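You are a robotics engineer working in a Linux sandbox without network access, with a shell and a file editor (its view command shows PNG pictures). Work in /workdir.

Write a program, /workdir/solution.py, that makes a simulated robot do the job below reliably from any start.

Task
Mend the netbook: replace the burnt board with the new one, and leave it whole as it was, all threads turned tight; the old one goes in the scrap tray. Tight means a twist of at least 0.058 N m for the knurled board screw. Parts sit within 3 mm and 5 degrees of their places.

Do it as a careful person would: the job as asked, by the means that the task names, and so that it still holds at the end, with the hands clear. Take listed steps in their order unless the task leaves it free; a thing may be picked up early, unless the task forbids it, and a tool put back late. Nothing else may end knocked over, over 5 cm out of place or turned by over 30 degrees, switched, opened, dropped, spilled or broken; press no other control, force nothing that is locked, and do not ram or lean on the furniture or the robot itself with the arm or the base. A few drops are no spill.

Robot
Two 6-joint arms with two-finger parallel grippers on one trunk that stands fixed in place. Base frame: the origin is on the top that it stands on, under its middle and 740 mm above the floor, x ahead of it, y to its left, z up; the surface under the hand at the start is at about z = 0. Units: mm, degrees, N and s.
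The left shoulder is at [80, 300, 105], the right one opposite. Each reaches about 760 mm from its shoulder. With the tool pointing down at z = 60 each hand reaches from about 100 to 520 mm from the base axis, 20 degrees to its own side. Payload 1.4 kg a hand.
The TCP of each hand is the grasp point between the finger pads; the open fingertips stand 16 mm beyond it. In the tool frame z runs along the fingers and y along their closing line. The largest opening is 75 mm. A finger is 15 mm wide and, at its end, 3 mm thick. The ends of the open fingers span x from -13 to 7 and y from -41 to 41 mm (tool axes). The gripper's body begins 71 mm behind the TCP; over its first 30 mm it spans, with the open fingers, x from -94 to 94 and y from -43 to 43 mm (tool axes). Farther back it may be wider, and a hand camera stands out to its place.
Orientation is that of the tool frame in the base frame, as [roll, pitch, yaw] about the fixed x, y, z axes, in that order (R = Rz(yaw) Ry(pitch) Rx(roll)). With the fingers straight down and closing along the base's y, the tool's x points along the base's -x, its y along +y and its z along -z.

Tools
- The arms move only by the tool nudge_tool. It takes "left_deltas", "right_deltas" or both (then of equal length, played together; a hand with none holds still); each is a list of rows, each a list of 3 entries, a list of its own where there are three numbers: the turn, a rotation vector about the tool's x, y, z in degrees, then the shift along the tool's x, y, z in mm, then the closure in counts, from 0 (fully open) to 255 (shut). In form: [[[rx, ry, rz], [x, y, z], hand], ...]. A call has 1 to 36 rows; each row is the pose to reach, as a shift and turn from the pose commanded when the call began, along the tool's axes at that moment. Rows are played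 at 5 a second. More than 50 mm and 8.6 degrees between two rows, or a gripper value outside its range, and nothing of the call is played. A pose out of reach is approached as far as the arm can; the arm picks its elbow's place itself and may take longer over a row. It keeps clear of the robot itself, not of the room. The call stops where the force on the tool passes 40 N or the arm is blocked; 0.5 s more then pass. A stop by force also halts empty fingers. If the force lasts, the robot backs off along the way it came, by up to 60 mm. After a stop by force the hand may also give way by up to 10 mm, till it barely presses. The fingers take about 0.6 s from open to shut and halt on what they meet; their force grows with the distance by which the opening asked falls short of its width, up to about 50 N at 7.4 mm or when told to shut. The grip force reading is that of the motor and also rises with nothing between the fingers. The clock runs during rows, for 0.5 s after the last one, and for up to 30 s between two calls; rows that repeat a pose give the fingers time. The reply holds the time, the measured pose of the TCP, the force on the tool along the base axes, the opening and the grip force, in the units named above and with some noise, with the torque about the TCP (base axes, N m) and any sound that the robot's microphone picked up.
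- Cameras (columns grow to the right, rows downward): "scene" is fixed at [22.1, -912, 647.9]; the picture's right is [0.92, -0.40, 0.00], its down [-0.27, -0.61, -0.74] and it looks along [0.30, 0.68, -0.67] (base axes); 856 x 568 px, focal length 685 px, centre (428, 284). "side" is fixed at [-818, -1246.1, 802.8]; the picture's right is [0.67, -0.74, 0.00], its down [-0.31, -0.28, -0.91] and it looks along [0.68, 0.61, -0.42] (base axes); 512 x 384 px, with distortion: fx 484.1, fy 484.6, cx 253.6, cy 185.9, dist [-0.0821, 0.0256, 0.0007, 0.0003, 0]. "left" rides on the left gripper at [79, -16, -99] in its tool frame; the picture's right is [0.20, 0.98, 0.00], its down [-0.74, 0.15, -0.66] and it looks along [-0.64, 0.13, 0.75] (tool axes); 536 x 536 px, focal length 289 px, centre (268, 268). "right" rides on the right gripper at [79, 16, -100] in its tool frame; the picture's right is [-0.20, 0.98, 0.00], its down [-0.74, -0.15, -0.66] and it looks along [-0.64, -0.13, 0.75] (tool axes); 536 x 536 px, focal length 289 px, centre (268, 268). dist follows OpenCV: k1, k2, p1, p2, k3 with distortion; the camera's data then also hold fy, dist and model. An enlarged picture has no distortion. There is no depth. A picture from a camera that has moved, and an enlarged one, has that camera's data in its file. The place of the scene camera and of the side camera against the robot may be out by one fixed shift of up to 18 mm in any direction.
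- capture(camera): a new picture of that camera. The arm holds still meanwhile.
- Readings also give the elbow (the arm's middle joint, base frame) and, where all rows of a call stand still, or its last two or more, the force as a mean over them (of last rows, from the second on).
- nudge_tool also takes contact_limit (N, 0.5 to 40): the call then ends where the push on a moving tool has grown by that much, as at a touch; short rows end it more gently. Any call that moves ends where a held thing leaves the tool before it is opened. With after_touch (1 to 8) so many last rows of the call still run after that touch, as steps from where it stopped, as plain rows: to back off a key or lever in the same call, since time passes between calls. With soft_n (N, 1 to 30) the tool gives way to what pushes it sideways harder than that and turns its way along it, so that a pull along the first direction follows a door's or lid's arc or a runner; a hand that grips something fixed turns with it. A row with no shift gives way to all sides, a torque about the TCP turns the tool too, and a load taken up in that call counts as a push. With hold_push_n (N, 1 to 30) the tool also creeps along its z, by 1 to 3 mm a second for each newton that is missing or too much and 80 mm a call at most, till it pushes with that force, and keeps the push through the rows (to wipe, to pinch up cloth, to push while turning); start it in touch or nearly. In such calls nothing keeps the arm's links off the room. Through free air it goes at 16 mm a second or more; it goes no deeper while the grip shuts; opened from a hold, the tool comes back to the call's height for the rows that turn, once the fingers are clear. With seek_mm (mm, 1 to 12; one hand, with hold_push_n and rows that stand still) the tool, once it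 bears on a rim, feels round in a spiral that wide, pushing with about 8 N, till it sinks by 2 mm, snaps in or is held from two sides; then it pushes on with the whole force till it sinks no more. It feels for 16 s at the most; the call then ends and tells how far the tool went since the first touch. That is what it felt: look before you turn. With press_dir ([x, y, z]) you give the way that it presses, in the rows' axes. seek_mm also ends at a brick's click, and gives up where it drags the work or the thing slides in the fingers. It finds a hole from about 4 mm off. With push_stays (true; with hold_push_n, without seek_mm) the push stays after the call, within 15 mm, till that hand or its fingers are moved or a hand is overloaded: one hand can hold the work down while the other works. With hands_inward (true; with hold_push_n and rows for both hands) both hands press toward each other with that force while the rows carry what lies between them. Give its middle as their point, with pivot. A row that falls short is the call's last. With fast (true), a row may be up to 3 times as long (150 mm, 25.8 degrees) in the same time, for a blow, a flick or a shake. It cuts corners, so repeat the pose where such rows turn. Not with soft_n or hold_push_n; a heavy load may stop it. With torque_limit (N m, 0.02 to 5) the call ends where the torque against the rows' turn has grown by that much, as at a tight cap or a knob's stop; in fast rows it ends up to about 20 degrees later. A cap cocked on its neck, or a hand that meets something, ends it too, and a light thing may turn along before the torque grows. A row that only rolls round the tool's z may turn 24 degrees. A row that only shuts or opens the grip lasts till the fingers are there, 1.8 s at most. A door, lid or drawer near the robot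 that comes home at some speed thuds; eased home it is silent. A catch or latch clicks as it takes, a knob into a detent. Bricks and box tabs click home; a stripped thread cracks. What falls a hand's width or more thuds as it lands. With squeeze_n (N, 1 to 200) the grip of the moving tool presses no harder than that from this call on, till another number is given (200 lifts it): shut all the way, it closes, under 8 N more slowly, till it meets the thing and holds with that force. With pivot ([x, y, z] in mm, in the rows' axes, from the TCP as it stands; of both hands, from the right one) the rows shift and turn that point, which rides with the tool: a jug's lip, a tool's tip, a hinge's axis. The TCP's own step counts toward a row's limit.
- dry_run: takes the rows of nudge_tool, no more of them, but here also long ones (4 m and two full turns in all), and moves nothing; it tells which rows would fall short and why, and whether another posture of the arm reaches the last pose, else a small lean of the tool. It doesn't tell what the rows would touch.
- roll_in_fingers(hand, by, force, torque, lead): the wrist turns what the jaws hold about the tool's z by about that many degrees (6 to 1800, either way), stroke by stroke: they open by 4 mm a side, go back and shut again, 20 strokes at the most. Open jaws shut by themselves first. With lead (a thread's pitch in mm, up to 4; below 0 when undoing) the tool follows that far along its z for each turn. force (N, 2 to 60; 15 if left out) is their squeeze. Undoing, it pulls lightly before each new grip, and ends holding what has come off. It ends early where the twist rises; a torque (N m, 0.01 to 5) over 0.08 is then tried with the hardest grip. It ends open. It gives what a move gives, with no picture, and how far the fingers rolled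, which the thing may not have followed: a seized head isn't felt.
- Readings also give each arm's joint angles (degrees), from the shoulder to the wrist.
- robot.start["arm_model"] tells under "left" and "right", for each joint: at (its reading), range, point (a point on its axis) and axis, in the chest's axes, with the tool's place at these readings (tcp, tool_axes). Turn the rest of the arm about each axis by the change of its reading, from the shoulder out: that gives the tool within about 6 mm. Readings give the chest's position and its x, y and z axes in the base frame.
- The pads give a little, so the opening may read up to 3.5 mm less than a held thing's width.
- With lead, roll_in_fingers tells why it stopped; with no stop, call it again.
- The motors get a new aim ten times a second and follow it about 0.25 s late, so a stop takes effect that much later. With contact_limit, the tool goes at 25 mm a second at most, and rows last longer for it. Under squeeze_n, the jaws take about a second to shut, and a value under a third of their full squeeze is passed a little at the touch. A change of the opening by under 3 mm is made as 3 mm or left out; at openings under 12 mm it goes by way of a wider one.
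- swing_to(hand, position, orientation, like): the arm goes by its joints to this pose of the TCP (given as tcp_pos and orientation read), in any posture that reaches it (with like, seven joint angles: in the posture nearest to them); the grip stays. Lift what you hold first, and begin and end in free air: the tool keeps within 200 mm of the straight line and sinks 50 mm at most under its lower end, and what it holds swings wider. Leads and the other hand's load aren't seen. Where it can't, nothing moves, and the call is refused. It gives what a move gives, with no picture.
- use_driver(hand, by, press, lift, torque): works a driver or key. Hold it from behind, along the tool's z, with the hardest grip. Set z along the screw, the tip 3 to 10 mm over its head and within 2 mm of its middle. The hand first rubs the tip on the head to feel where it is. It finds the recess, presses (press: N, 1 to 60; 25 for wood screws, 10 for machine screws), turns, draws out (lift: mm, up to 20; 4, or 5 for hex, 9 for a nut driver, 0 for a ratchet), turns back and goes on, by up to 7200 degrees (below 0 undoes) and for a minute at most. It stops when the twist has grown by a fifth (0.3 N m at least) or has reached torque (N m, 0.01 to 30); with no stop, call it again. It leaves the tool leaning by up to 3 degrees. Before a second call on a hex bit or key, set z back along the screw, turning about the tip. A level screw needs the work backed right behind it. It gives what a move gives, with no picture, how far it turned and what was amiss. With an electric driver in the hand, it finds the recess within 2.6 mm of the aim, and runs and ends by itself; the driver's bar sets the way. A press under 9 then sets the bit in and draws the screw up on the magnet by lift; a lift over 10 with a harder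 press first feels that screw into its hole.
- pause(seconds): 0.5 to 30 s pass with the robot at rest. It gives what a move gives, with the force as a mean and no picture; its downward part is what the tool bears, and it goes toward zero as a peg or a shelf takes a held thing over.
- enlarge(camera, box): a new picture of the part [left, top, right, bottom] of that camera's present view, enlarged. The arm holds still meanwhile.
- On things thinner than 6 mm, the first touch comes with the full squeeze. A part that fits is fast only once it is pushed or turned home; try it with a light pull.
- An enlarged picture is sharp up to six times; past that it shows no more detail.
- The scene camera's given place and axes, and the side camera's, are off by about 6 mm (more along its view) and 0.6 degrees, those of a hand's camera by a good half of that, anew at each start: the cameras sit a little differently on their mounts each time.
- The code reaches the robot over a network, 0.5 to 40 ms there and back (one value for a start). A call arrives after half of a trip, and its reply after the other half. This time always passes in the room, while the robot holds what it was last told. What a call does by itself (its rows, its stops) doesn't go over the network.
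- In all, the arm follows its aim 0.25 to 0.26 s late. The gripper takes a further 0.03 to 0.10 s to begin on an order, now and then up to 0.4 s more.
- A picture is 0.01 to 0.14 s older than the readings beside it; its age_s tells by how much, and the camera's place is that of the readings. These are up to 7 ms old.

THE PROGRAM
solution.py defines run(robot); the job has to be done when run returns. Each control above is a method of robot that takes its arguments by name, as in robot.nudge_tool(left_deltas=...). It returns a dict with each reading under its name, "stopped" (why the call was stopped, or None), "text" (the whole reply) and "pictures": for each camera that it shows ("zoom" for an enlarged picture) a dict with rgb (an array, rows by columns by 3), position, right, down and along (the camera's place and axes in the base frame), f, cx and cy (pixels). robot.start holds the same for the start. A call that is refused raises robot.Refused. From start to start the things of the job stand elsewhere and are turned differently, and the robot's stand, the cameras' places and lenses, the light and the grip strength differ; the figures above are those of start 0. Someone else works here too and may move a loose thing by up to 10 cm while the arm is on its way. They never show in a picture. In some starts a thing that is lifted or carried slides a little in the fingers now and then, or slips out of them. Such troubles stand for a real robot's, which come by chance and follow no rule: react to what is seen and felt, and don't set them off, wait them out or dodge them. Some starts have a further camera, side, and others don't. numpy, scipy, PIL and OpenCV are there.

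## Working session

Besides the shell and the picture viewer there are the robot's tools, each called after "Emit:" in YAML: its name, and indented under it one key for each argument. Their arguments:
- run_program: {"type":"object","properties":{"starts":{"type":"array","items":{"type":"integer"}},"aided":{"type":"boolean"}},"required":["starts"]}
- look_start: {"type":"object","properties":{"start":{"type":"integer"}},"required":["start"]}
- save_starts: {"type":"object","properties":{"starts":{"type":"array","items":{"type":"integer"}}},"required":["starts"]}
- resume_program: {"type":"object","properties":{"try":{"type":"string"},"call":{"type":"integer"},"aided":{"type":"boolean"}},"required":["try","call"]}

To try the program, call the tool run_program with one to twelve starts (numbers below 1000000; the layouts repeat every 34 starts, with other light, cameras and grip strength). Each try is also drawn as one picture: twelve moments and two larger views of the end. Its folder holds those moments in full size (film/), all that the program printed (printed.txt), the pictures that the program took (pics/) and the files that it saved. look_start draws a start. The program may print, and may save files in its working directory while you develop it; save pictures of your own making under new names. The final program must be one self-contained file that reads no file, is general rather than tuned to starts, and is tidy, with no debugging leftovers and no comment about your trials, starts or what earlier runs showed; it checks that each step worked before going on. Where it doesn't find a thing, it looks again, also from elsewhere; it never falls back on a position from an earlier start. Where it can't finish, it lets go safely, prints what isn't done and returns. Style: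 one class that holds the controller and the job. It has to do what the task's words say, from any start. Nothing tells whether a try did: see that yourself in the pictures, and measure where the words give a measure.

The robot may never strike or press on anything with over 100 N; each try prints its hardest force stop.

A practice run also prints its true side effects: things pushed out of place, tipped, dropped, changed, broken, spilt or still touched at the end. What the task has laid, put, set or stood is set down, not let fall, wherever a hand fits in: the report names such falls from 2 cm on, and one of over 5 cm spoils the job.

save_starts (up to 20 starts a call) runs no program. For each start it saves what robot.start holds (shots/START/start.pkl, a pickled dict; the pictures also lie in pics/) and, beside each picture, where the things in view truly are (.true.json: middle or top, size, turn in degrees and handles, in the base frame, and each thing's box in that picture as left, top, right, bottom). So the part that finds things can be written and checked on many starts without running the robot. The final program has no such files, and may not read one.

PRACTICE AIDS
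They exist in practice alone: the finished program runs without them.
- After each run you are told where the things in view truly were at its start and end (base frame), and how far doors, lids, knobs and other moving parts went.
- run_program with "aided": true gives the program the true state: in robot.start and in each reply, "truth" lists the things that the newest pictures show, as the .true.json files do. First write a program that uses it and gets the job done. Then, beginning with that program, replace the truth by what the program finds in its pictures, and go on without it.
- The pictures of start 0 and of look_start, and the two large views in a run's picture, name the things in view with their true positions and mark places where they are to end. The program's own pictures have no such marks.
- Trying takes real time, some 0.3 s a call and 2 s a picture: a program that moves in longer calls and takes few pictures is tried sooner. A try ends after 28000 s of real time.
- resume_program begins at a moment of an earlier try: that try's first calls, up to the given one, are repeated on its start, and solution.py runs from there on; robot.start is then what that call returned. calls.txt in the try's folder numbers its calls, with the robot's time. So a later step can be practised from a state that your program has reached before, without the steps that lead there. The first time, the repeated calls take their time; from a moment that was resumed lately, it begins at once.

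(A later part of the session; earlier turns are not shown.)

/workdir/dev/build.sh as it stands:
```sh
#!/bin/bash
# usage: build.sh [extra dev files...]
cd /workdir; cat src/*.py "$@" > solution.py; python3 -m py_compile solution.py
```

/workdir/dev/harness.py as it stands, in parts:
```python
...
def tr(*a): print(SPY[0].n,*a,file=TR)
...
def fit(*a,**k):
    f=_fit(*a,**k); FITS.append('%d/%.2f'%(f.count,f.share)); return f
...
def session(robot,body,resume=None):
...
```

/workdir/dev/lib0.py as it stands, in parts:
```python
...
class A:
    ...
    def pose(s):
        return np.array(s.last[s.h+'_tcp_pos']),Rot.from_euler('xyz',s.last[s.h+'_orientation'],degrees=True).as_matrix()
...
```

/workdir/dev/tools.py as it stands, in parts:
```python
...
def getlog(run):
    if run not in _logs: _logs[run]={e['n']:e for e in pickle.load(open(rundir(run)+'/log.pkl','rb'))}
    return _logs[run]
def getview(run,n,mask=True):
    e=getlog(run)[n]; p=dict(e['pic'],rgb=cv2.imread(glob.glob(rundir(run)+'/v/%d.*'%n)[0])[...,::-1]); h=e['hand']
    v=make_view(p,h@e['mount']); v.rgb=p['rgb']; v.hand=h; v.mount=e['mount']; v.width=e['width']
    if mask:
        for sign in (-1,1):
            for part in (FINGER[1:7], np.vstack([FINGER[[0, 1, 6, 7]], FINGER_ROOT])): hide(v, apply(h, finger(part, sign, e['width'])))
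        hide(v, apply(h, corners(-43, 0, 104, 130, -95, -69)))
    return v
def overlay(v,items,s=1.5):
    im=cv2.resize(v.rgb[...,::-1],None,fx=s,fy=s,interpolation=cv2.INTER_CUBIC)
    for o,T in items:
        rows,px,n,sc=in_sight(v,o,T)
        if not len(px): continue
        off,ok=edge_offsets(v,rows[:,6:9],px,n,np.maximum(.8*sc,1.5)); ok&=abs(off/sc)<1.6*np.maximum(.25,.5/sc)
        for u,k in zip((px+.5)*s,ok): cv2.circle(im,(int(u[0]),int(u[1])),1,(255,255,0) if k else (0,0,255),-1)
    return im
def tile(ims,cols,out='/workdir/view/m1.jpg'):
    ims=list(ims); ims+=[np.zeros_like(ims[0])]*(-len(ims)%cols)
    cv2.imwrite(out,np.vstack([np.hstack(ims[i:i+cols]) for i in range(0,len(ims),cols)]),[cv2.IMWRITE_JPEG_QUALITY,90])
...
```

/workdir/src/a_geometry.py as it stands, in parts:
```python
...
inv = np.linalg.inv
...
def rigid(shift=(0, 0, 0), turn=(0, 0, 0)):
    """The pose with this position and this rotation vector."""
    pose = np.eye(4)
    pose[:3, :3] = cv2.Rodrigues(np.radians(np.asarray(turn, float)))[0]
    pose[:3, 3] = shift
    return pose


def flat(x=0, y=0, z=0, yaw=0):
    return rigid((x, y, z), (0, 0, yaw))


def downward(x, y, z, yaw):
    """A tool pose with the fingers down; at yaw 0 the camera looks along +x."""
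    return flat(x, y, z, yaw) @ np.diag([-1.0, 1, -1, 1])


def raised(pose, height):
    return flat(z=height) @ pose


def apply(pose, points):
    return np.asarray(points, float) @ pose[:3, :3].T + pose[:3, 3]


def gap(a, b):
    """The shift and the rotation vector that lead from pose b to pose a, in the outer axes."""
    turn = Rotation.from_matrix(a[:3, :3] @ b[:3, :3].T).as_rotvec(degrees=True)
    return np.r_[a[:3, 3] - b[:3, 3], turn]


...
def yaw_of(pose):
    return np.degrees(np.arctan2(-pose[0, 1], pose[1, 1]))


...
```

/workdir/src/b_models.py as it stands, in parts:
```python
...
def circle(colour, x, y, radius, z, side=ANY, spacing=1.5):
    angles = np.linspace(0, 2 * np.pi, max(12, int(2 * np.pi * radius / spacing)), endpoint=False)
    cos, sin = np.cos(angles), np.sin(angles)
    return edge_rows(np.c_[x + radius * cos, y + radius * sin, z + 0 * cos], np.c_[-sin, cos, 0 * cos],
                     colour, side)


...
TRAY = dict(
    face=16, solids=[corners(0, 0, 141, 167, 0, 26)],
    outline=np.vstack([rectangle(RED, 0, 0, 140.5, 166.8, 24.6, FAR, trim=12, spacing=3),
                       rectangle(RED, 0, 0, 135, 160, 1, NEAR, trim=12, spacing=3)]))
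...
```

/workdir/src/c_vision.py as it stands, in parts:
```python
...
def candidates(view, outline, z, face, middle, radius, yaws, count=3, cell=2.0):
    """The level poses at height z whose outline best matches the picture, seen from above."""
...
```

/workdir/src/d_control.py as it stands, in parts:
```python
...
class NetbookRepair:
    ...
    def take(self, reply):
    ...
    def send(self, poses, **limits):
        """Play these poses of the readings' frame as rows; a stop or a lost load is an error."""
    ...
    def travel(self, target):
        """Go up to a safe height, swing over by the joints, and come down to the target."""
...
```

```bash
cd /workdir; ls runs/015_start1 runs/015_start1/film; cat dev/reach.py; cat dev/mont.py; cat shots/1/pics/*scene.true.json | head -c 2500; ls shots/1 shots/1/pics
```

```text
runs/015_start1:
calls.txt
film
film.png
log.pkl
pics
printed.txt
solution.py
state_100.pkl
state_124.pkl
state_14.pkl
state_28.pkl
state_76.pkl
trace.txt
v

runs/015_start1/film:
00_0s.png
01_16s.png
02_23s.png
03_37s.png
04_50s.png
05_61s.png
06_69s.png
07_82s.png
08_98s.png
09_115s.png
10_125s.png
11_134s.png
exec(open('/workdir/dev/tools.py').read()); exec(open('/workdir/src/d_control.py').read())
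def truth(s):
    T={}
    for f in glob.glob('/workdir/shots/%d/pics/*.true.json'%s):
        d=json.load(open(f)); d=d if isinstance(d,list) else d.get('things',d)
        for t in d:
            if 'centre' in t: T[t['name']]=t
    return T
if __name__=='__main__':
  for s in range(34):
    st=pickle.load(open('/workdir/shots/%d/start.pkl'%s,'rb')); j=NetbookRepair(SimpleNamespace(start=st)); T=truth(s)
    b=T['burnt board']['centre']; out='%2d nb %s'%(s,b[:2])
    if 'new board' in T:
        n=T['new board']; P=flat(*n['centre'][:2],n['centre'][2]-6,n['yaw']+90); best=[]
        for yaw in (90,-90,0,180):
            for lean in range(0,51,5):
                G=P@downward(8,5 if yaw%180 else 14,3,yaw)@rigid(turn=(0,-lean,0))@rigid((0,0,-14))
                if min(j.freedom(G),j.freedom(raised(G,35)))>3: best.append((yaw,lean)); break
        out+=' new %s %d %s'%(n['centre'][:2],wrap(n['yaw']+90),best)
    if 'scrap tray' in T:
        n=T['scrap tray']; P=flat(*n['centre'][:2],4,(n['yaw']+180)%180-90)
        out+=' tray %s %d %s'%(n['centre'][:2],yaw_of(P),[int(j.freedom(P@downward(8,5,50,y))) for y in (-90,90)])
    print(out.replace('.0',''))
import sys,cv2,numpy as np
out=sys.argv[1]; cols=int(sys.argv[2]); w=int(sys.argv[3]); files=sys.argv[4:]
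ims=[]
for f in files:
    im=cv2.imread(f); h=int(im.shape[0]*w/im.shape[1]); im=cv2.resize(im,(w,h),interpolation=cv2.INTER_AREA if w<im.shape[1] else cv2.INTER_CUBIC)
    lab='/'.join(p for p in f.split('/')[-3:] if p!='pics')
    cv2.putText(im,lab,(3,14),0,0.45,(0,0,0),3);cv2.putText(im,lab,(3,14),0,0.45,(0,255,255),1)
    ims.append(im)
H=max(i.shape[0] for i in ims)
rows=(len(ims)+cols-1)//cols
M=np.zeros((rows*H,cols*w,3),np.uint8)
for k,im in enumerate(ims):
    r,c=divmod(k,cols); M[r*H:r*H+im.shape[0],c*w:(c+1)*w]=im
cv2.imwrite(out,M)
{"time_s": 0.0, "things": [{"name": "new board", "centre": [288.0, 55.0, 17.0], "size": [126.0, 96.0, 13.0], "yaw": 157.0, "tilt": 2, "foot_top_z": [9.0, 26.0], "box": [322, 407, 420, 517]}, {"name": "knurled board screw", "centre": [353.0, -167.0, 19.0], "size": [10.0, 10.0, 18.0], "yaw": -90.0, "tilt": 0, "foot_top_z": [11.0, 28.0], "box": [402, 320, 410, 330]}, {"name": "knurled board screw", "centre": [286.0, -167.0, 19.0], "size": [10.0, 10.0, 18.0], "yaw": -90.0, "tilt": 0, "foot_top_z": [11.0, 28.0], "box": [445, 335, 453, 346]}, {"name": "knurled board screw", "centre": [286.0, -272.0, 19.0], "size": [10.0, 10.0, 18.0], "yaw": -90.0, "tilt": 0, "foot_top_z": [11.0, 28.0], "box": [480, 294, 488, 304]}, {"name": "netbook cooler", "centre": [332.0, -303.0, 20.0], "size": [130.0, 64.0, 16.0], "yaw": -90.0, "tilt": 0, "foot_top_z": [12.0, 28.0], "box": [439, 255, 503, 308]}, {"name": "netbook battery", "centre": [239.0, -257.0, 18.0], "size": [160.0, 73.0, 16.0], "yaw": -90.0, "tilt": 0, "foot_top_z": [10.0, 26.0], "box": [477, 281, 557, 362]}, {"name": "burnt board", "centre": [316.0, -219.0, 21.0], "size": [126.0, 96.0, 13.0], "yaw": -90.0, "tilt": 0, "foot_top_z": [15.0, 28.0], "box": [395, 283, 498, 354]}, {"name": "scrap",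 "top": [238.0, -520.0, 4.0], "size": [159.0, 134.0], "yaw": -76.0}, {"name": "netbook leaflet", "centre": [532.0, -240.0, 133.0], "size": [420.0, 193.0, 265.0], "yaw": -89.0, "tilt": 0, "foot_top_z": [0.0, 265.0], "box": [170, 78, 450, 361]}, {"name": "wiring chart", "centre": [553.0, 375.0, 133.0], "size": [420.0, 193.0, 265.0], "yaw": -90.0, "tilt": 0, "foot_top_z": [0.0, 265.0], "box": [0, 331, 152, 568]}, {"name": "red power plug", "centre": [242.0, 223.0, 6.0], "size": [12.0, 12.0, 46.0], "yaw": 180.0, "tilt": 90, "foot_top_z": [0.0, 12.0]}, {"name": "yellow network plug", "centre": [277.0, 167.0, 7.0], "size": [15.0, 13.0, 48.0], "yaw": 180.0, "tilt": 90, "foot_top_z": [0.0, 13.0]}, {"name": "green data plug", "centre": [207.0, 163.0, 5.0], "size": [17.0, 10.0, 46.0], "yaw": 180.0, "tilt": 90, "foot_top_z": [0.0, 10.0], "box": [366, 546, 378, 564]}, {"name": "black power plug", "centre": [172.0, 218.0, 6.0], "size": [12.0, 12.0, 46.0], "yaw": 180.0, "tilt": 90, "foot_top_z": [0.0, 12.0]}, {"name": "scrap tray", "centre": [238.0, -520.0, 13.0], "size": [165.0, 140.0, 26.0], "yaw": -76.0, "tilt": 0, "foot_top_z": [0.0, 26.0], "box": [528, 196, 606, 270]}, {"name": "foam pad", "centre": [338.0, -21.0, 5.0], "size": [136.0, 104shots/1:
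pics
start.pkl

shots/1/pics:
000_left.json
000_left.png
000_left.true.json
000_right.json
000_right.png
000_right.true.json
000_scene.json
000_scene.png
000_scene.true.json
000_side.json
000_side.png
000_side.true.json
```

```bash
cd /workdir; cat > dev/showmap.py <<'E'
exec(open('/workdir/dev/tools.py').read())
def mapimg(S):
    b=S['bare']; im=np.dstack([b*120+40]*3).astype(np.uint8); im=cv2.resize(im,None,fx=3,fy=3,interpolation=cv2.INTER_NEAREST)
    px=lambda p:(((np.asarray(p)[...,:2]-S['map_middle']+480)/4+.5)*3)[...,::-1].round().astype(np.int32)
    for it in S['parts']+[S['rack'],S['tray']]:
        if it.pose is not None:
            for s in it.solids: cv2.polylines(im,[cv2.convexHull(px(apply(it.pose,s)))],True,(0,255,255),1)
    c=tuple(int(v) for v in px(S['map_middle']))
    for r in (5,170,400): cv2.circle(im,c,int(r*3/4),(255,0,0),1)
    return im[::-1,::-1]
if __name__=='__main__':
    tile([mapimg(pickle.load(open('/workdir/runs/%s.pkl'%a,'rb'))) for a in sys.argv[1:]],2)
E
python3 dev/showmap.py 015_start1/state_124 015_start0/state_76; python3 dev/mont.py view/m2.jpg 2 800 runs/015_start1/film/11*.png shots/1/pics/000_side.png
```

```text
(no output)
```

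View /workdir/view/m1.jpg

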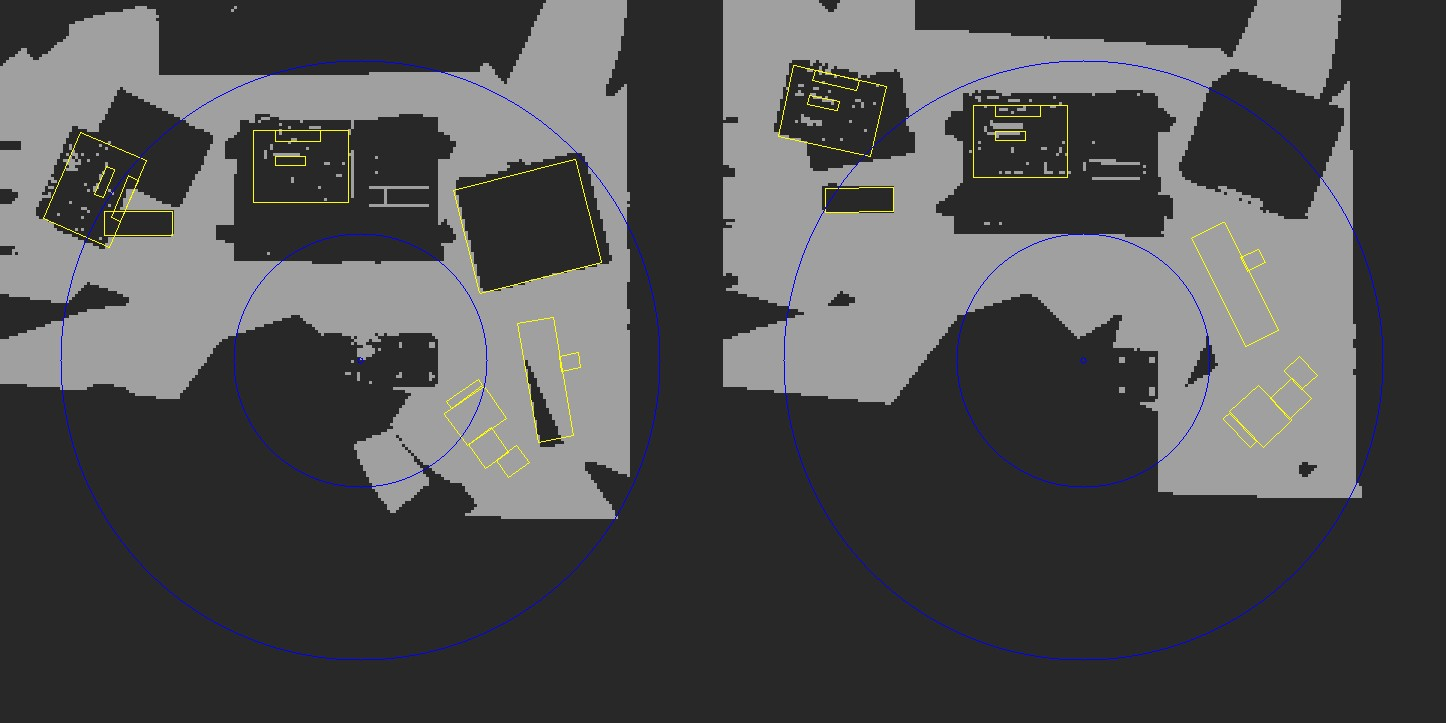

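View /workdir/view/m2.jpg

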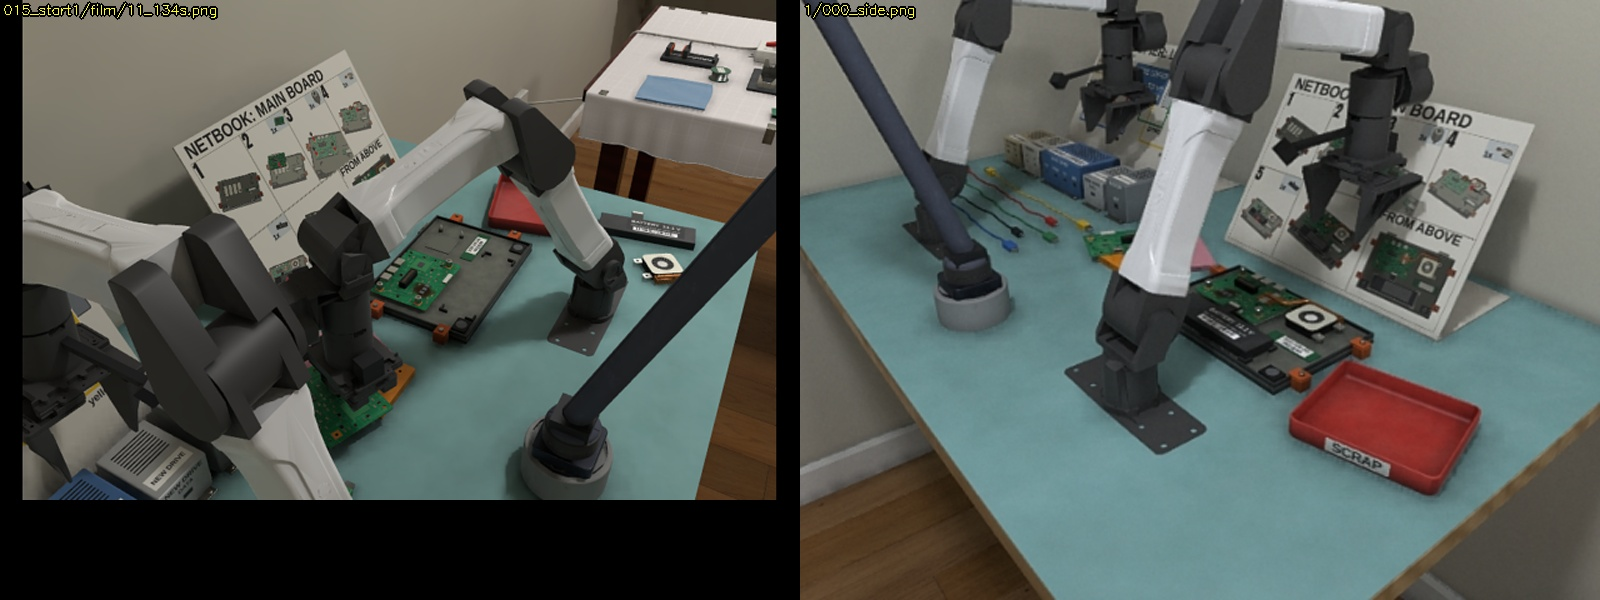

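```bash
cd /workdir; cat > dev/calls.py <<'E'
exec(open('/workdir/dev/tools.py').read())
L=getlog(sys.argv[1])
for n in range(int(sys.argv[2]),int(sys.argv[3])+1):
    e=L.get(n)
    if not e or e['name'] not in('nudge_tool','pause'): continue
    r=e['reply']; read=rigid(r['right_tcp_pos'],Rotation.from_euler('xyz',r['right_orientation'],degrees=True).as_rotvec(degrees=True))
    nxt=L.get(n+1); rows=e['args'].get('right_deltas',[])
    print(n,len(rows),np.array(r['right_tcp_pos']),'cmd-read',gap(nxt['cmd'],read) if nxt else '','F',r['right_contact_force'],'w',r['right_width'],r['right_finger_force'],'Mz',r['right_moment'][2],r.get('heard') or '',r['stopped'] or '')
E
python3 dev/calls.py 015_start1 29 65; python3 dev/reach.py | cut -c1-150
```

```text
29 22 [ 224.2 -258.6   62.3] cmd-read [ 0.65 -0.92 -0.95 -0.17 -0.12 -0.37] F [2.8, 0.2, 0.8] w 74.9 0.0 Mz 0.03  
31 2 [ 224.3 -258.7   46.4] cmd-read [ 0.98 -0.59 -1.38 -0.24 -0.13 -0.12] F [1.2, -1.1, 2.4] w 55.9 0.0 Mz 0.04  
33 4 [ 223.1 -258.9   30.8] cmd-read [ 1.76 -0.4  -0.94 -0.18 -0.05  0.17] F [1.6, 0.1, 7.3] w 55.9 0.0 Mz 0.01  
35 1 [ 223.4 -258.9   30.7] cmd-read [ 4.17 -1.31 -1.25 -0.35 -0.55  0.21] F [-1.3, -0.2, 3.7] w 55.9 0.4 Mz 0.01  
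37 1 [ 223.3 -258.7   30.5] cmd-read [ 6.74 -1.96 -1.25 -0.62 -1.55  0.12] F [-3.2, 0.3, 2.7] w 56.2 0.8 Mz -0.09  
39 1 [ 223.6 -259.3   30.6] cmd-read [ 7.73 -2.08 -1.26 -0.82 -2.21 -0.06] F [1.4, 0.8, 3.0] w 56.2 1.0 Mz -0.04  
41 1 [ 223.4 -259.3   30.6] cmd-read [ 7.97 -3.29 -1.28 -1.06 -1.92 -0.34] F [1.8, -0.2, 8.0] w 56.2 0.2 Mz 0.05  
43 1 [ 223.5 -259.5   30.6] cmd-read [ 8.67 -3.75 -1.62 -1.34 -1.93 -0.31] F [-2.9, 0.7, 6.3] w 56.2 0.3 Mz 0.03  
45 1 [ 223.6 -259.1   30.4] cmd-read [ 8.95 -4.77 -1.62 -1.36 -2.02 -0.39] F [-2.9, -1.2, 4.1] w 56.2 1.1 Mz 0.04  
47 1 [ 223.4 -259.1   30.5] cmd-read [ 8.34 -5.46 -1.92 -1.61 -2.03 -0.26] F [1.9, -0.7, 6.0] w 56.2 0.9 Mz 0.0  
49 1 [ 223.6 -259.8   30.5] cmd-read [ 8.22 -5.19 -1.88 -1.67 -2.06 -0.01] F [-0.6, 2.3, 4.6] w 56.2 0.5 Mz -0.05  
51 1 [ 223.5 -259.8   30.6] cmd-read [ 8.26 -5.46 -1.99 -1.68 -2.    0.1 ] F [1.4, 2.5, 5.7] w 56.2 0.2 Mz -0.07  
53 1 [ 223.5 -259.8   30.6] cmd-read [ 8.15 -5.27 -2.06 -1.74 -1.86  0.3 ] F [1.6, 3.2, 6.0] w 56.2 0.3 Mz -0.06  
54 6 [ 225.3 -260.9   62.1] cmd-read [-0.25  1.32 -0.42  0.46 -0.06  0.18] F [0.5, 0.2, 1.9] w 55.9 0.1 Mz -0.02  
56 2 [ 224.8 -260.6   45.1] cmd-read [ 0.48  1.52 -0.02  0.43 -0.12  0.09] F [-0.3, 1.0, 2.2] w 55.9 0.0 Mz 0.0  
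58 4 [ 224.6 -260.4   30.7] cmd-read [ 0.49  1.03 -0.76  0.33 -0.04  0.11] F [1.1, 0.8, 2.2] w 55.9 0.1 Mz -0.02  
60 1 [ 224.6 -258.9   30.2] cmd-read [ 1.47  0.74 -0.1   0.57 -0.19 -0.17] F [-2.9, -1.2, -0.3] w 55.9 0.1 Mz 0.03  
62 1 [ 225.4 -258.7   29.8] cmd-read [ 1.54  0.88  0.84  0.48 -0.3   0.23] F [0.0, -0.3, -2.0] w 55.9 0.1 Mz 0.01  
64 1 [ 225.6 -258.9   30. ] cmd-read [ 1.34  1.08  0.64  0.18 -0.2   0.32] F [5.4, 0.3, 1.3] w 47.9 31.3 Mz 0.1  
65 5 [ 225.7 -259.8   41.7] cmd-read [-0.52  0.91  1.7   0.25 -0.08  0.08] F [0.4, 0.6, -4.7] w 47.9 31.2 Mz -0.02 pop 
 0 nb [366, -219] new [408, 28] -13 [(90, 10), (0, 15)] tray [354, -526] -22 [21, 20]
 1 nb [316, -219] new [288, 55] -113 [(90, 0), (-90, 0), (180, 0)] tray [238, -520] 14 [27, -30]
 2 nb [316, -269] new [446, -6] -113 [(90, 10), (180, 10)] tray [351, -561] 2 [17, -9]
 3 nb [366, -319] new [297, -138] 70 [(-90, 0), (0, 0)] tray [374, -620] 0 [4, -12]
 4 nb [366, -219] new [433, 35] -14 [(90, 15), (0, 25)] tray [321, -513] -5 [24, 1]
 5 nb [366, -319] new [353, -129] -51 [(90, 0), (0, 0), (180, 0)]
 6 nb [366, -219] new [366, 60] -44 [(90, 10)] tray [433, -538] -6 [8, 7]
 7 nb [366, -219] new [490, 20] 165 [(-90, 20), (180, 20)] tray [295, -523] 1 [25, -8]
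 8 nb [266, -319] new [204, -110] -139 [(90, 0), (-90, 0), (180, 0)] tray [237, -627] -6 [19, -21]
 9 nb [366, -269] new [471, -37] 102 [(-90, 10), (0, 10), (180, 0)]
10 nb [366, -219] new [463, 39] -98 [(90, 25), (180, 25)] tray [400, -525] 7 [15, -6]
11 nb [366, -219] new [470, 31] -137 [(180, 20)] tray [370, -529] -10 [19, 8]
12 nb [366, -269] new [455, -1] 45 [(0, 15)]
13 nb [366, -219] new [345, 50] 74 [(90, 0), (-90, 0), (0, 5)] tray [352, -520] 3 [21, -4]
14 nb [366, -219] new [410, 9] 93 [(-90, 5), (0, 5)] tray [383, -533] 14 [16, -15]
15 nb [316, -219] new [493, 21] -149 [(180, 20)] tray [338, -534] -6 [21, 1]
16 nb [366, -219] new [322, 43] 156 [(-90, 0), (0, 0), (180, 0)] tray [396, -514] 3 [16, 0]
17 nb [366, -219] new [502, 12] -167 [(-90, 40), (180, 20)] tray [310, -528] -14 [24, 7]
18 nb [366, -219] new [310, 38] 125 [(-90, 0), (0, 0), (180, 0)] tray [375, -516] -5 [19, 5]
19 nb [316, -219] new [304, 10] 110 [(-90, 0), (0, 0)] tray [220, -520] 5 [27, -23]
20 nb [366, -219] new [348, 27] -121 [(90, 0), (-90, 0), (180, 0)] tray [366, -546] 3 [17, -7]
21 nb [366, -269] new [506, -15] 66 [(-90, 30), (0, 20)] tray [337, -583] 1 [16, -12]
22 nb [366, -319] new [370, -127] 151 [(-90, 0), (180, 0)] tray [385, -619] -13 [4, 2]
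23 nb [316, -269] new [129, -112] -24 [(90, 0), (0, 0), (180, 0)] tray [333, -573] 6 [17, -17]
24 nb [366, -219] new [454, 24] -109 [(90, 20), (180, 20)] tray [372, -514] -5 [20, 5]
25 nb [366, -219] new [418, 4] 80 [(-90, 10), (0, 5)] tray [374, -514] -7 [20, 8]
26 nb [366, -219] new [547, 39] -169 [(180, 30)] tray [373, -525] 6 [18, -7]
27 nb [366, -269] new [488, -28] 105 [(-90, 15), (0, 20)] tray [408, -558] 4 [9, -6]
28 nb [366, -219] new [355, 35] 174 [(-90, 0), (180, 0)] tray [384, -529] 3 [17, -3]
29 nb [366, -219] new [341, 20] 134 [(-90, 0), (0, 0), (180, 0)] tray [511, -484] -6 [-90, 3]
30 nb [366, -219] new [335, 31] -54 [(90, 0), (0, 0), (180, 0)] tray [374, -542] -5 [17, 2]
31 nb [366, -219] new [543, 37] -124 [(180, 35)] tray [368, -518] -10 [20, 10]
32 nb [366, -269] new [437, 10] -160 [(90, 0), (-90, 10), (180, 10)] tray [400, -574] -1 [8, -3]
33 nb [366, -219] new [466, 37] 174 [(-90, 20), (180, 20)] tray [353, -546] 4 [18, -9]
```

```bash
cd /workdir; cat > dev/t2.py <<'E'
exec(open('/workdir/dev/tools.py').read())
ims=[]
for run,n in (('015_start0',24),('015_start0',26),('015_start1',24),('015_start1',26)):
    v=getview(run,n); mid=apply(v.hand,(10,0,110))[:2]
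    t=time.time(); G=candidates(v,TRAY['outline'],0,16,mid,220,range(-90,90,4),8,5)
    F=[fit(v,TRAY['outline'],g,(8,8,2,1,1,6),12,detail=2) for g in G]
    print(run,n,round(time.time()-t,2))
    for g,f in zip(G,F): print('  ',g[:2,3],round(yaw_of(g)),f.count,round(f.share,2),f.pose[:3,3],round(yaw_of(f.pose)))
    ims.append(overlay(v,[(TRAY['outline'],max(F,key=lambda f:f.count).pose)],.8))
tile(ims,4)
E
python3 dev/t2.py
```

```text
015_start0 24 0.12
   [ -58.08 -452.73] -90 83 0.56 [ -60.67 -457.52    0.14] -89
   [ -53.08 -447.73] 86 83 0.56 [ -60.71 -457.44    0.23] 91
   [ -43.08 -462.73] 2 82 0.57 [ -47.35 -469.87    0.2 ] 1
   [  16.92 -287.73] 74 50 0.46 [  27.34 -280.96   -0.24] 68
   [  26.92 -277.73] -22 93 0.99 [  29.79 -271.3    -8.75] -22
   [-148.08 -522.73] 86 26 0.27 [-146.25 -508.     -1.82] 84
   [-133.08 -512.73] -6 25 0.23 [-131.32 -497.26   -1.91] -7
   [-148.08 -522.73] -90 29 0.3 [-147.12 -507.98   -1.81] -95
015_start0 26 0.11
   [-114.25 -460.21] -2 82 0.89 [-120.97 -472.82    1.96] 0
   [ -34.25 -460.21] 10 28 0.19 [ -32.93 -468.44    0.85] 10
   [-124.25 -445.21] 86 69 0.72 [-133.7  -460.44    0.63] 91
   [-129.25 -450.21] -90 69 0.72 [-133.63 -460.6     0.5 ] -89
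   [ -24.25 -445.21] -82 39 0.3 [ -16.91 -458.6     0.96] -89
   [  15.75 -280.21] -30 32 0.41 [  25.86 -273.15   -1.41] -27
   [  15.75 -290.21] 66 28 0.29 [  28.5  -283.11   -0.02] 69
   [  20.75 -280.21] 74 29 0.31 [  28.35 -282.77    0.29] 69
015_start1 24 0.12
   [ -31.36 -442.18] -86 74 0.52 [ -36.5  -451.42    0.26] -90
   [ -31.36 -442.18] 86 74 0.51 [ -36.5  -451.46    0.26] 90
   [ -36.36 -277.18] -74 43 0.59 [ -38.94 -267.32   -0.31] -75
   [ -16.36 -457.18] 2 67 0.47 [ -23.19 -464.      0.11] 0
   [ -31.36 -262.18] 14 65 1.0 [ -42.51 -254.69   -0.35] 15
   [  43.64 -457.18] 2 37 0.26 [  43.68 -463.53    0.27] 0
   [  53.64 -442.18] -86 45 0.3 [  53.69 -450.92    0.38] -90
   [-126.36 -512.18] 86 20 0.22 [-124.22 -497.21   -1.8 ] 82
015_start1 26 0.13
   [ -34.62 -258.05] 18 156 1.0 [ -44.42 -254.21    1.88] 14
   [ -39.62 -263.05] 6 156 1.0 [ -44.42 -254.21    1.87] 14
   [ -44.62 -243.05] -74 82 0.56 [ -34.32 -238.73   -0.05] -76
   [ -44.62 -248.05] -86 82 0.56 [ -34.33 -238.74   -0.06] -76
   [ -34.62 -278.05] -74 68 0.45 [ -27.31 -267.05   -0.56] -76
   [ -44.62 -248.05] -62 11 0.07 [ -45.79 -249.16   -0.33] -62
   [ -39.62 -263.05] -10 29 0.15 [ -41.55 -258.45    0.2 ] 7
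   [ -14.62 -453.05] 10 52 0.31 [ -16.21 -465.23    1.34] 1
```

View /workdir/view/m1.jpg

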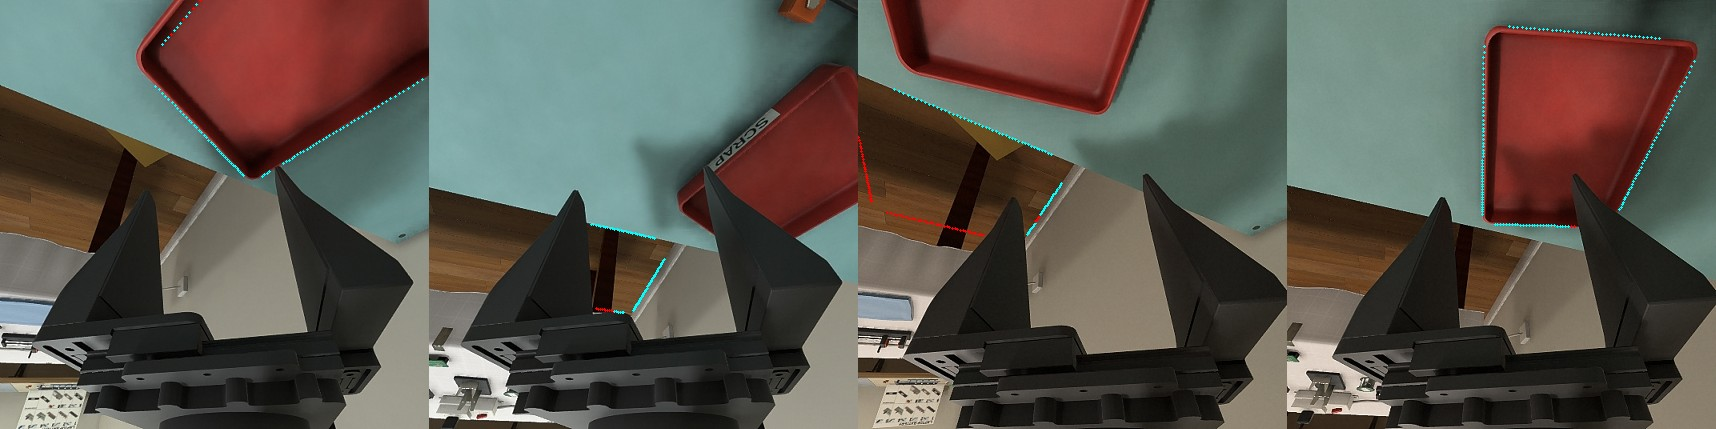

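```bash
cd /workdir; cat > dev/x4.py <<'E'
def body(j):
    def dry(poses):
        steps=[gap(inv(j.command)@p,np.eye(4)).round(2).tolist() for p in poses]
        r=j.robot.dry_run(right_deltas=[[s[3:],s[:3],0] for s in steps]); return r
    j.travel(flat(80,-300)@downward(230,0,100,0))
    first=True
    for ang,rad in [(0,130),(0,150),(0,170),(0,190),(0,210),(-90,170),(60,200),(70,200),(75,200),(70,240),(60,280),(70,280),(75,280),(70,330)]:
        for sg in (-1,1):
            P=[flat(80,-300,0,ang)@downward(rad,0,100,sg*110)]+[flat(80,-300,0,ang)@downward(rad,0,25,sg*t) for t in (110,80,50,25,0)]
            P=[flat(80,-300,0,ang/2)@downward(230,0,100,sg*50)]+P
            try: r=dry(P)
            except j.robot.Refused as e: tr('REF',ang,rad,e); continue
            tr('DRY',ang,rad,sg,r['text'].replace('\n',' | ')[:400])
    T=flat(80,-300,0,10)@downward(240,0,100,20)
    for k in range(2):
        r=j.robot.swing_to(hand='right',position=T[:3,3].tolist(),orientation=Rotation.from_matrix(T[:3,:3]).as_euler('xyz',degrees=True).tolist(),like=j.reply['right_joint angles'])
        j.take(r); j.command=T; tr('SW',gap(T,j.read),r['clock'])
        j.send([T]); tr('SW2',gap(T,j.read),j.reply['clock'])
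        j.send([raised(T,20),T]); tr('SW3',gap(T,j.read),j.reply['clock'])
        j.send([raised(T,-20),T]); tr('SW3',gap(T,j.read),j.reply['clock'])
def run(robot): session(robot,body)
E
dev/build.sh dev/harness.py dev/x4.py
```

```text
(no output)
```

Emit:
run_program:
  starts: [0]
  aided: true

```text
start 0: the program ran to its end; ended at 9 s after 37 calls; force stops 0; side effects: none; picture: runs/016_start0/film.png
truly, at the start (base frame, mm): new board middle [408.0, 28.0, 16.0], turned -103.0 degrees; knurled board screw middle [403.0, -167.0, 19.0], turned -90.0 degrees; knurled board screw middle [336.0, -167.0, 19.0], turned -90.0 degrees; knurled board screw middle [336.0, -272.0, 19.0], turned -90.0 degrees; netbook cooler middle [382.0, -303.0, 20.0], turned -90.0 degrees; netbook battery middle [289.0, -257.0, 18.0], turned -90.0 degrees; burnt board middle [366.0, -219.0, 21.0], turned -90.0 degrees; scrap top [354.0, -526.0, 4.0], turned -112.0 degrees; red power plug middle [292.0, 223.0, 6.0], turned 180.0 degrees; netbook leaflet middle [595.0, -293.0, 133.0], turned -94.0 degrees; yellow network plug middle [327.0, 167.0, 7.0], turned 180.0 degrees; wiring chart middle [603.0, 375.0, 133.0], turned -90.0 degrees; black power plug middle [222.0, 218.0, 6.0], turned 180.0 degrees; green data plug middle [257.0, 163.0, 5.0], turned 180.0 degrees; scrap tray middle [354.0, -526.0, 13.0], turned -112.0 degrees; blue data plug middle [187.0, 173.0, 5.0], turned 180.0 degrees
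truly, at the end (base frame, mm): new board middle [408.0, 28.0, 16.0], turned -103.0 degrees; knurled board screw middle [403.0, -167.0, 19.0], turned -90.0 degrees; knurled board screw middle [336.0, -167.0, 19.0], turned -90.0 degrees; knurled board screw middle [336.0, -272.0, 19.0], turned -90.0 degrees; netbook cooler middle [382.0, -303.0, 20.0], turned -90.0 degrees; netbook battery middle [289.0, -257.0, 18.0], turned -90.0 degrees; burnt board middle [366.0, -219.0, 21.0], turned -90.0 degrees; scrap top [354.0, -526.0, 4.0], turned -112.0 degrees; red power plug middle [292.0, 223.0, 6.0], turned 180.0 degrees; yellow network plug middle [327.0, 167.0, 7.0], turned 180.0 degrees; wiring chart middle [603.0, 375.0, 133.0], turned -90.0 degrees; black power plug middle [222.0, 218.0, 6.0], turned 180.0 degrees; green data plug middle [257.0, 163.0, 5.0], turned 180.0 degrees; netbook leaflet middle [595.0, -293.0, 133.0], turned -94.0 degrees; blue data plug middle [187.0, 173.0, 5.0], turned 180.0 degrees; scrap tray middle [354.0, -526.0, 13.0], turned -112.0 degrees
real time 11 cpu 1
```

```bash
cd /workdir; grep -v '??' runs/016_start0/trace.txt | cut -c1-330
```

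```text
1    travel [ 310. -300.  100.    0.   -0.] miss [-0.5 -0.8 -0.6] lag [-0.03 -0.09  0.24 -0.15  0.2  -0.13] F [5.7, -0.2, 1.2]
2 DRY 0 130 -1 right hand would fall short: row 7 (row 7: the arm would meet the robot's body; short by 0.0 mm and 8.0 degrees; no clear posture reaches the last pose from here; it does with the tool turned by [-15.0, 0.0, 0.0] degrees about the base axes)
3 DRY 0 130 1 right hand would fall short: row 6, 7 (row 6: the arm would meet the robot's body; short by 0.0 mm and 8.0 degrees; no clear posture reaches the last pose from here; it does with the tool turned by [-15.0, 0.0, 0.0] degrees about the base axes)
4 DRY 0 150 -1 every row is in reach
5 DRY 0 150 1 every row is in reach
6 DRY 0 170 -1 every row is in reach
7 DRY 0 170 1 every row is in reach
8 DRY 0 190 -1 every row is in reach
9 DRY 0 190 1 every row is in reach
10 DRY 0 210 -1 every row is in reach
11 DRY 0 210 1 every row is in reach
12 DRY -90 170 -1 right hand would fall short: row 2, 3, 4 (row 2: joint 6 at its end (1 is at the shoulder); short by 61.0 mm and 94.0 degrees; another posture of the arm reaches the last pose)
13 DRY -90 170 1 every row is in reach
14 DRY 60 200 -1 every row is in reach
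15 DRY 60 200 1 every row is in reach
16 DRY 70 200 -1 every row is in reach
17 DRY 70 200 1 right hand would fall short: row 2, 3, 4 (row 2: joint 6 at its end (1 is at the shoulder); short by 52.0 mm and 102.0 degrees; another posture of the arm reaches the last pose)
18 DRY 75 200 -1 every row is in reach
19 DRY 75 200 1 right hand would fall short: row 2, 3, 4 (row 2: joint 6 at its end (1 is at the shoulder); short by 55.0 mm and 101.0 degrees; another posture of the arm reaches the last pose)
20 DRY 70 240 -1 every row is in reach
21 DRY 70 240 1 right hand would fall short: row 2, 3, 4 (row 2: joint 6 at its end (1 is at the shoulder); short by 59.0 mm and 105.0 degrees; another posture of the arm reaches the last pose)
22 DRY 60 280 -1 every row is in reach
23 DRY 60 280 1 every row is in reach
24 DRY 70 280 -1 every row is in reach
25 DRY 70 280 1 right hand would fall short: row 2, 3, 4 (row 2: joint 6 at its end (1 is at the shoulder); short by 66.0 mm and 108.0 degrees; another posture of the arm reaches the last pose)
26 DRY 75 280 -1 every row is in reach
27 DRY 75 280 1 right hand would fall short: row 2, 3, 4 (row 2: joint 6 at its end (1 is at the shoulder); short by 70.0 mm and 106.0 degrees; another posture of the arm reaches the last pose)
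28 DRY 70 330 -1 every row is in reach
29 DRY 70 330 1 right hand would fall short: row 2, 3, 4 (row 2: joint 6 at its end (1 is at the shoulder); short by 80.0 mm and 110.0 degrees; another posture of the arm reaches the last pose)
30 SW [ 0.35 -0.32 -0.4  -0.36  0.03  0.6 ] 2.9
31 SW2 [-0.05 -0.12 -0.4  -0.14  0.04  0.2 ] 3.6
32 SW3 [ 0.65  0.38 -1.4  -0.09 -0.05  0.2 ] 4.5
33 SW3 [ 0.45  0.38  1.9  -0.04 -0.14  0.2 ] 5.4
34 SW [ 0.25  0.28  0.8  -0.04 -0.14  0.1 ] 6.1
35 SW2 [ 0.25  0.18  0.8  -0.04 -0.14  0.1 ] 6.8
36 SW3 [ 0.55  1.08  0.2  -0.09 -0.05  0.2 ] 7.7
37 SW3 [ 0.35 -0.42  2.8  -0.04 -0.14  0.  ] 8.6
37 ## checkpoint end t 8.6
```

```bash
cd /workdir; python3 dev/mont.py view/m1.jpg 4 440 runs/015_start0/v/{141,150,241,254,265,175,240,247}.jpg
```

```text
(no output)
```

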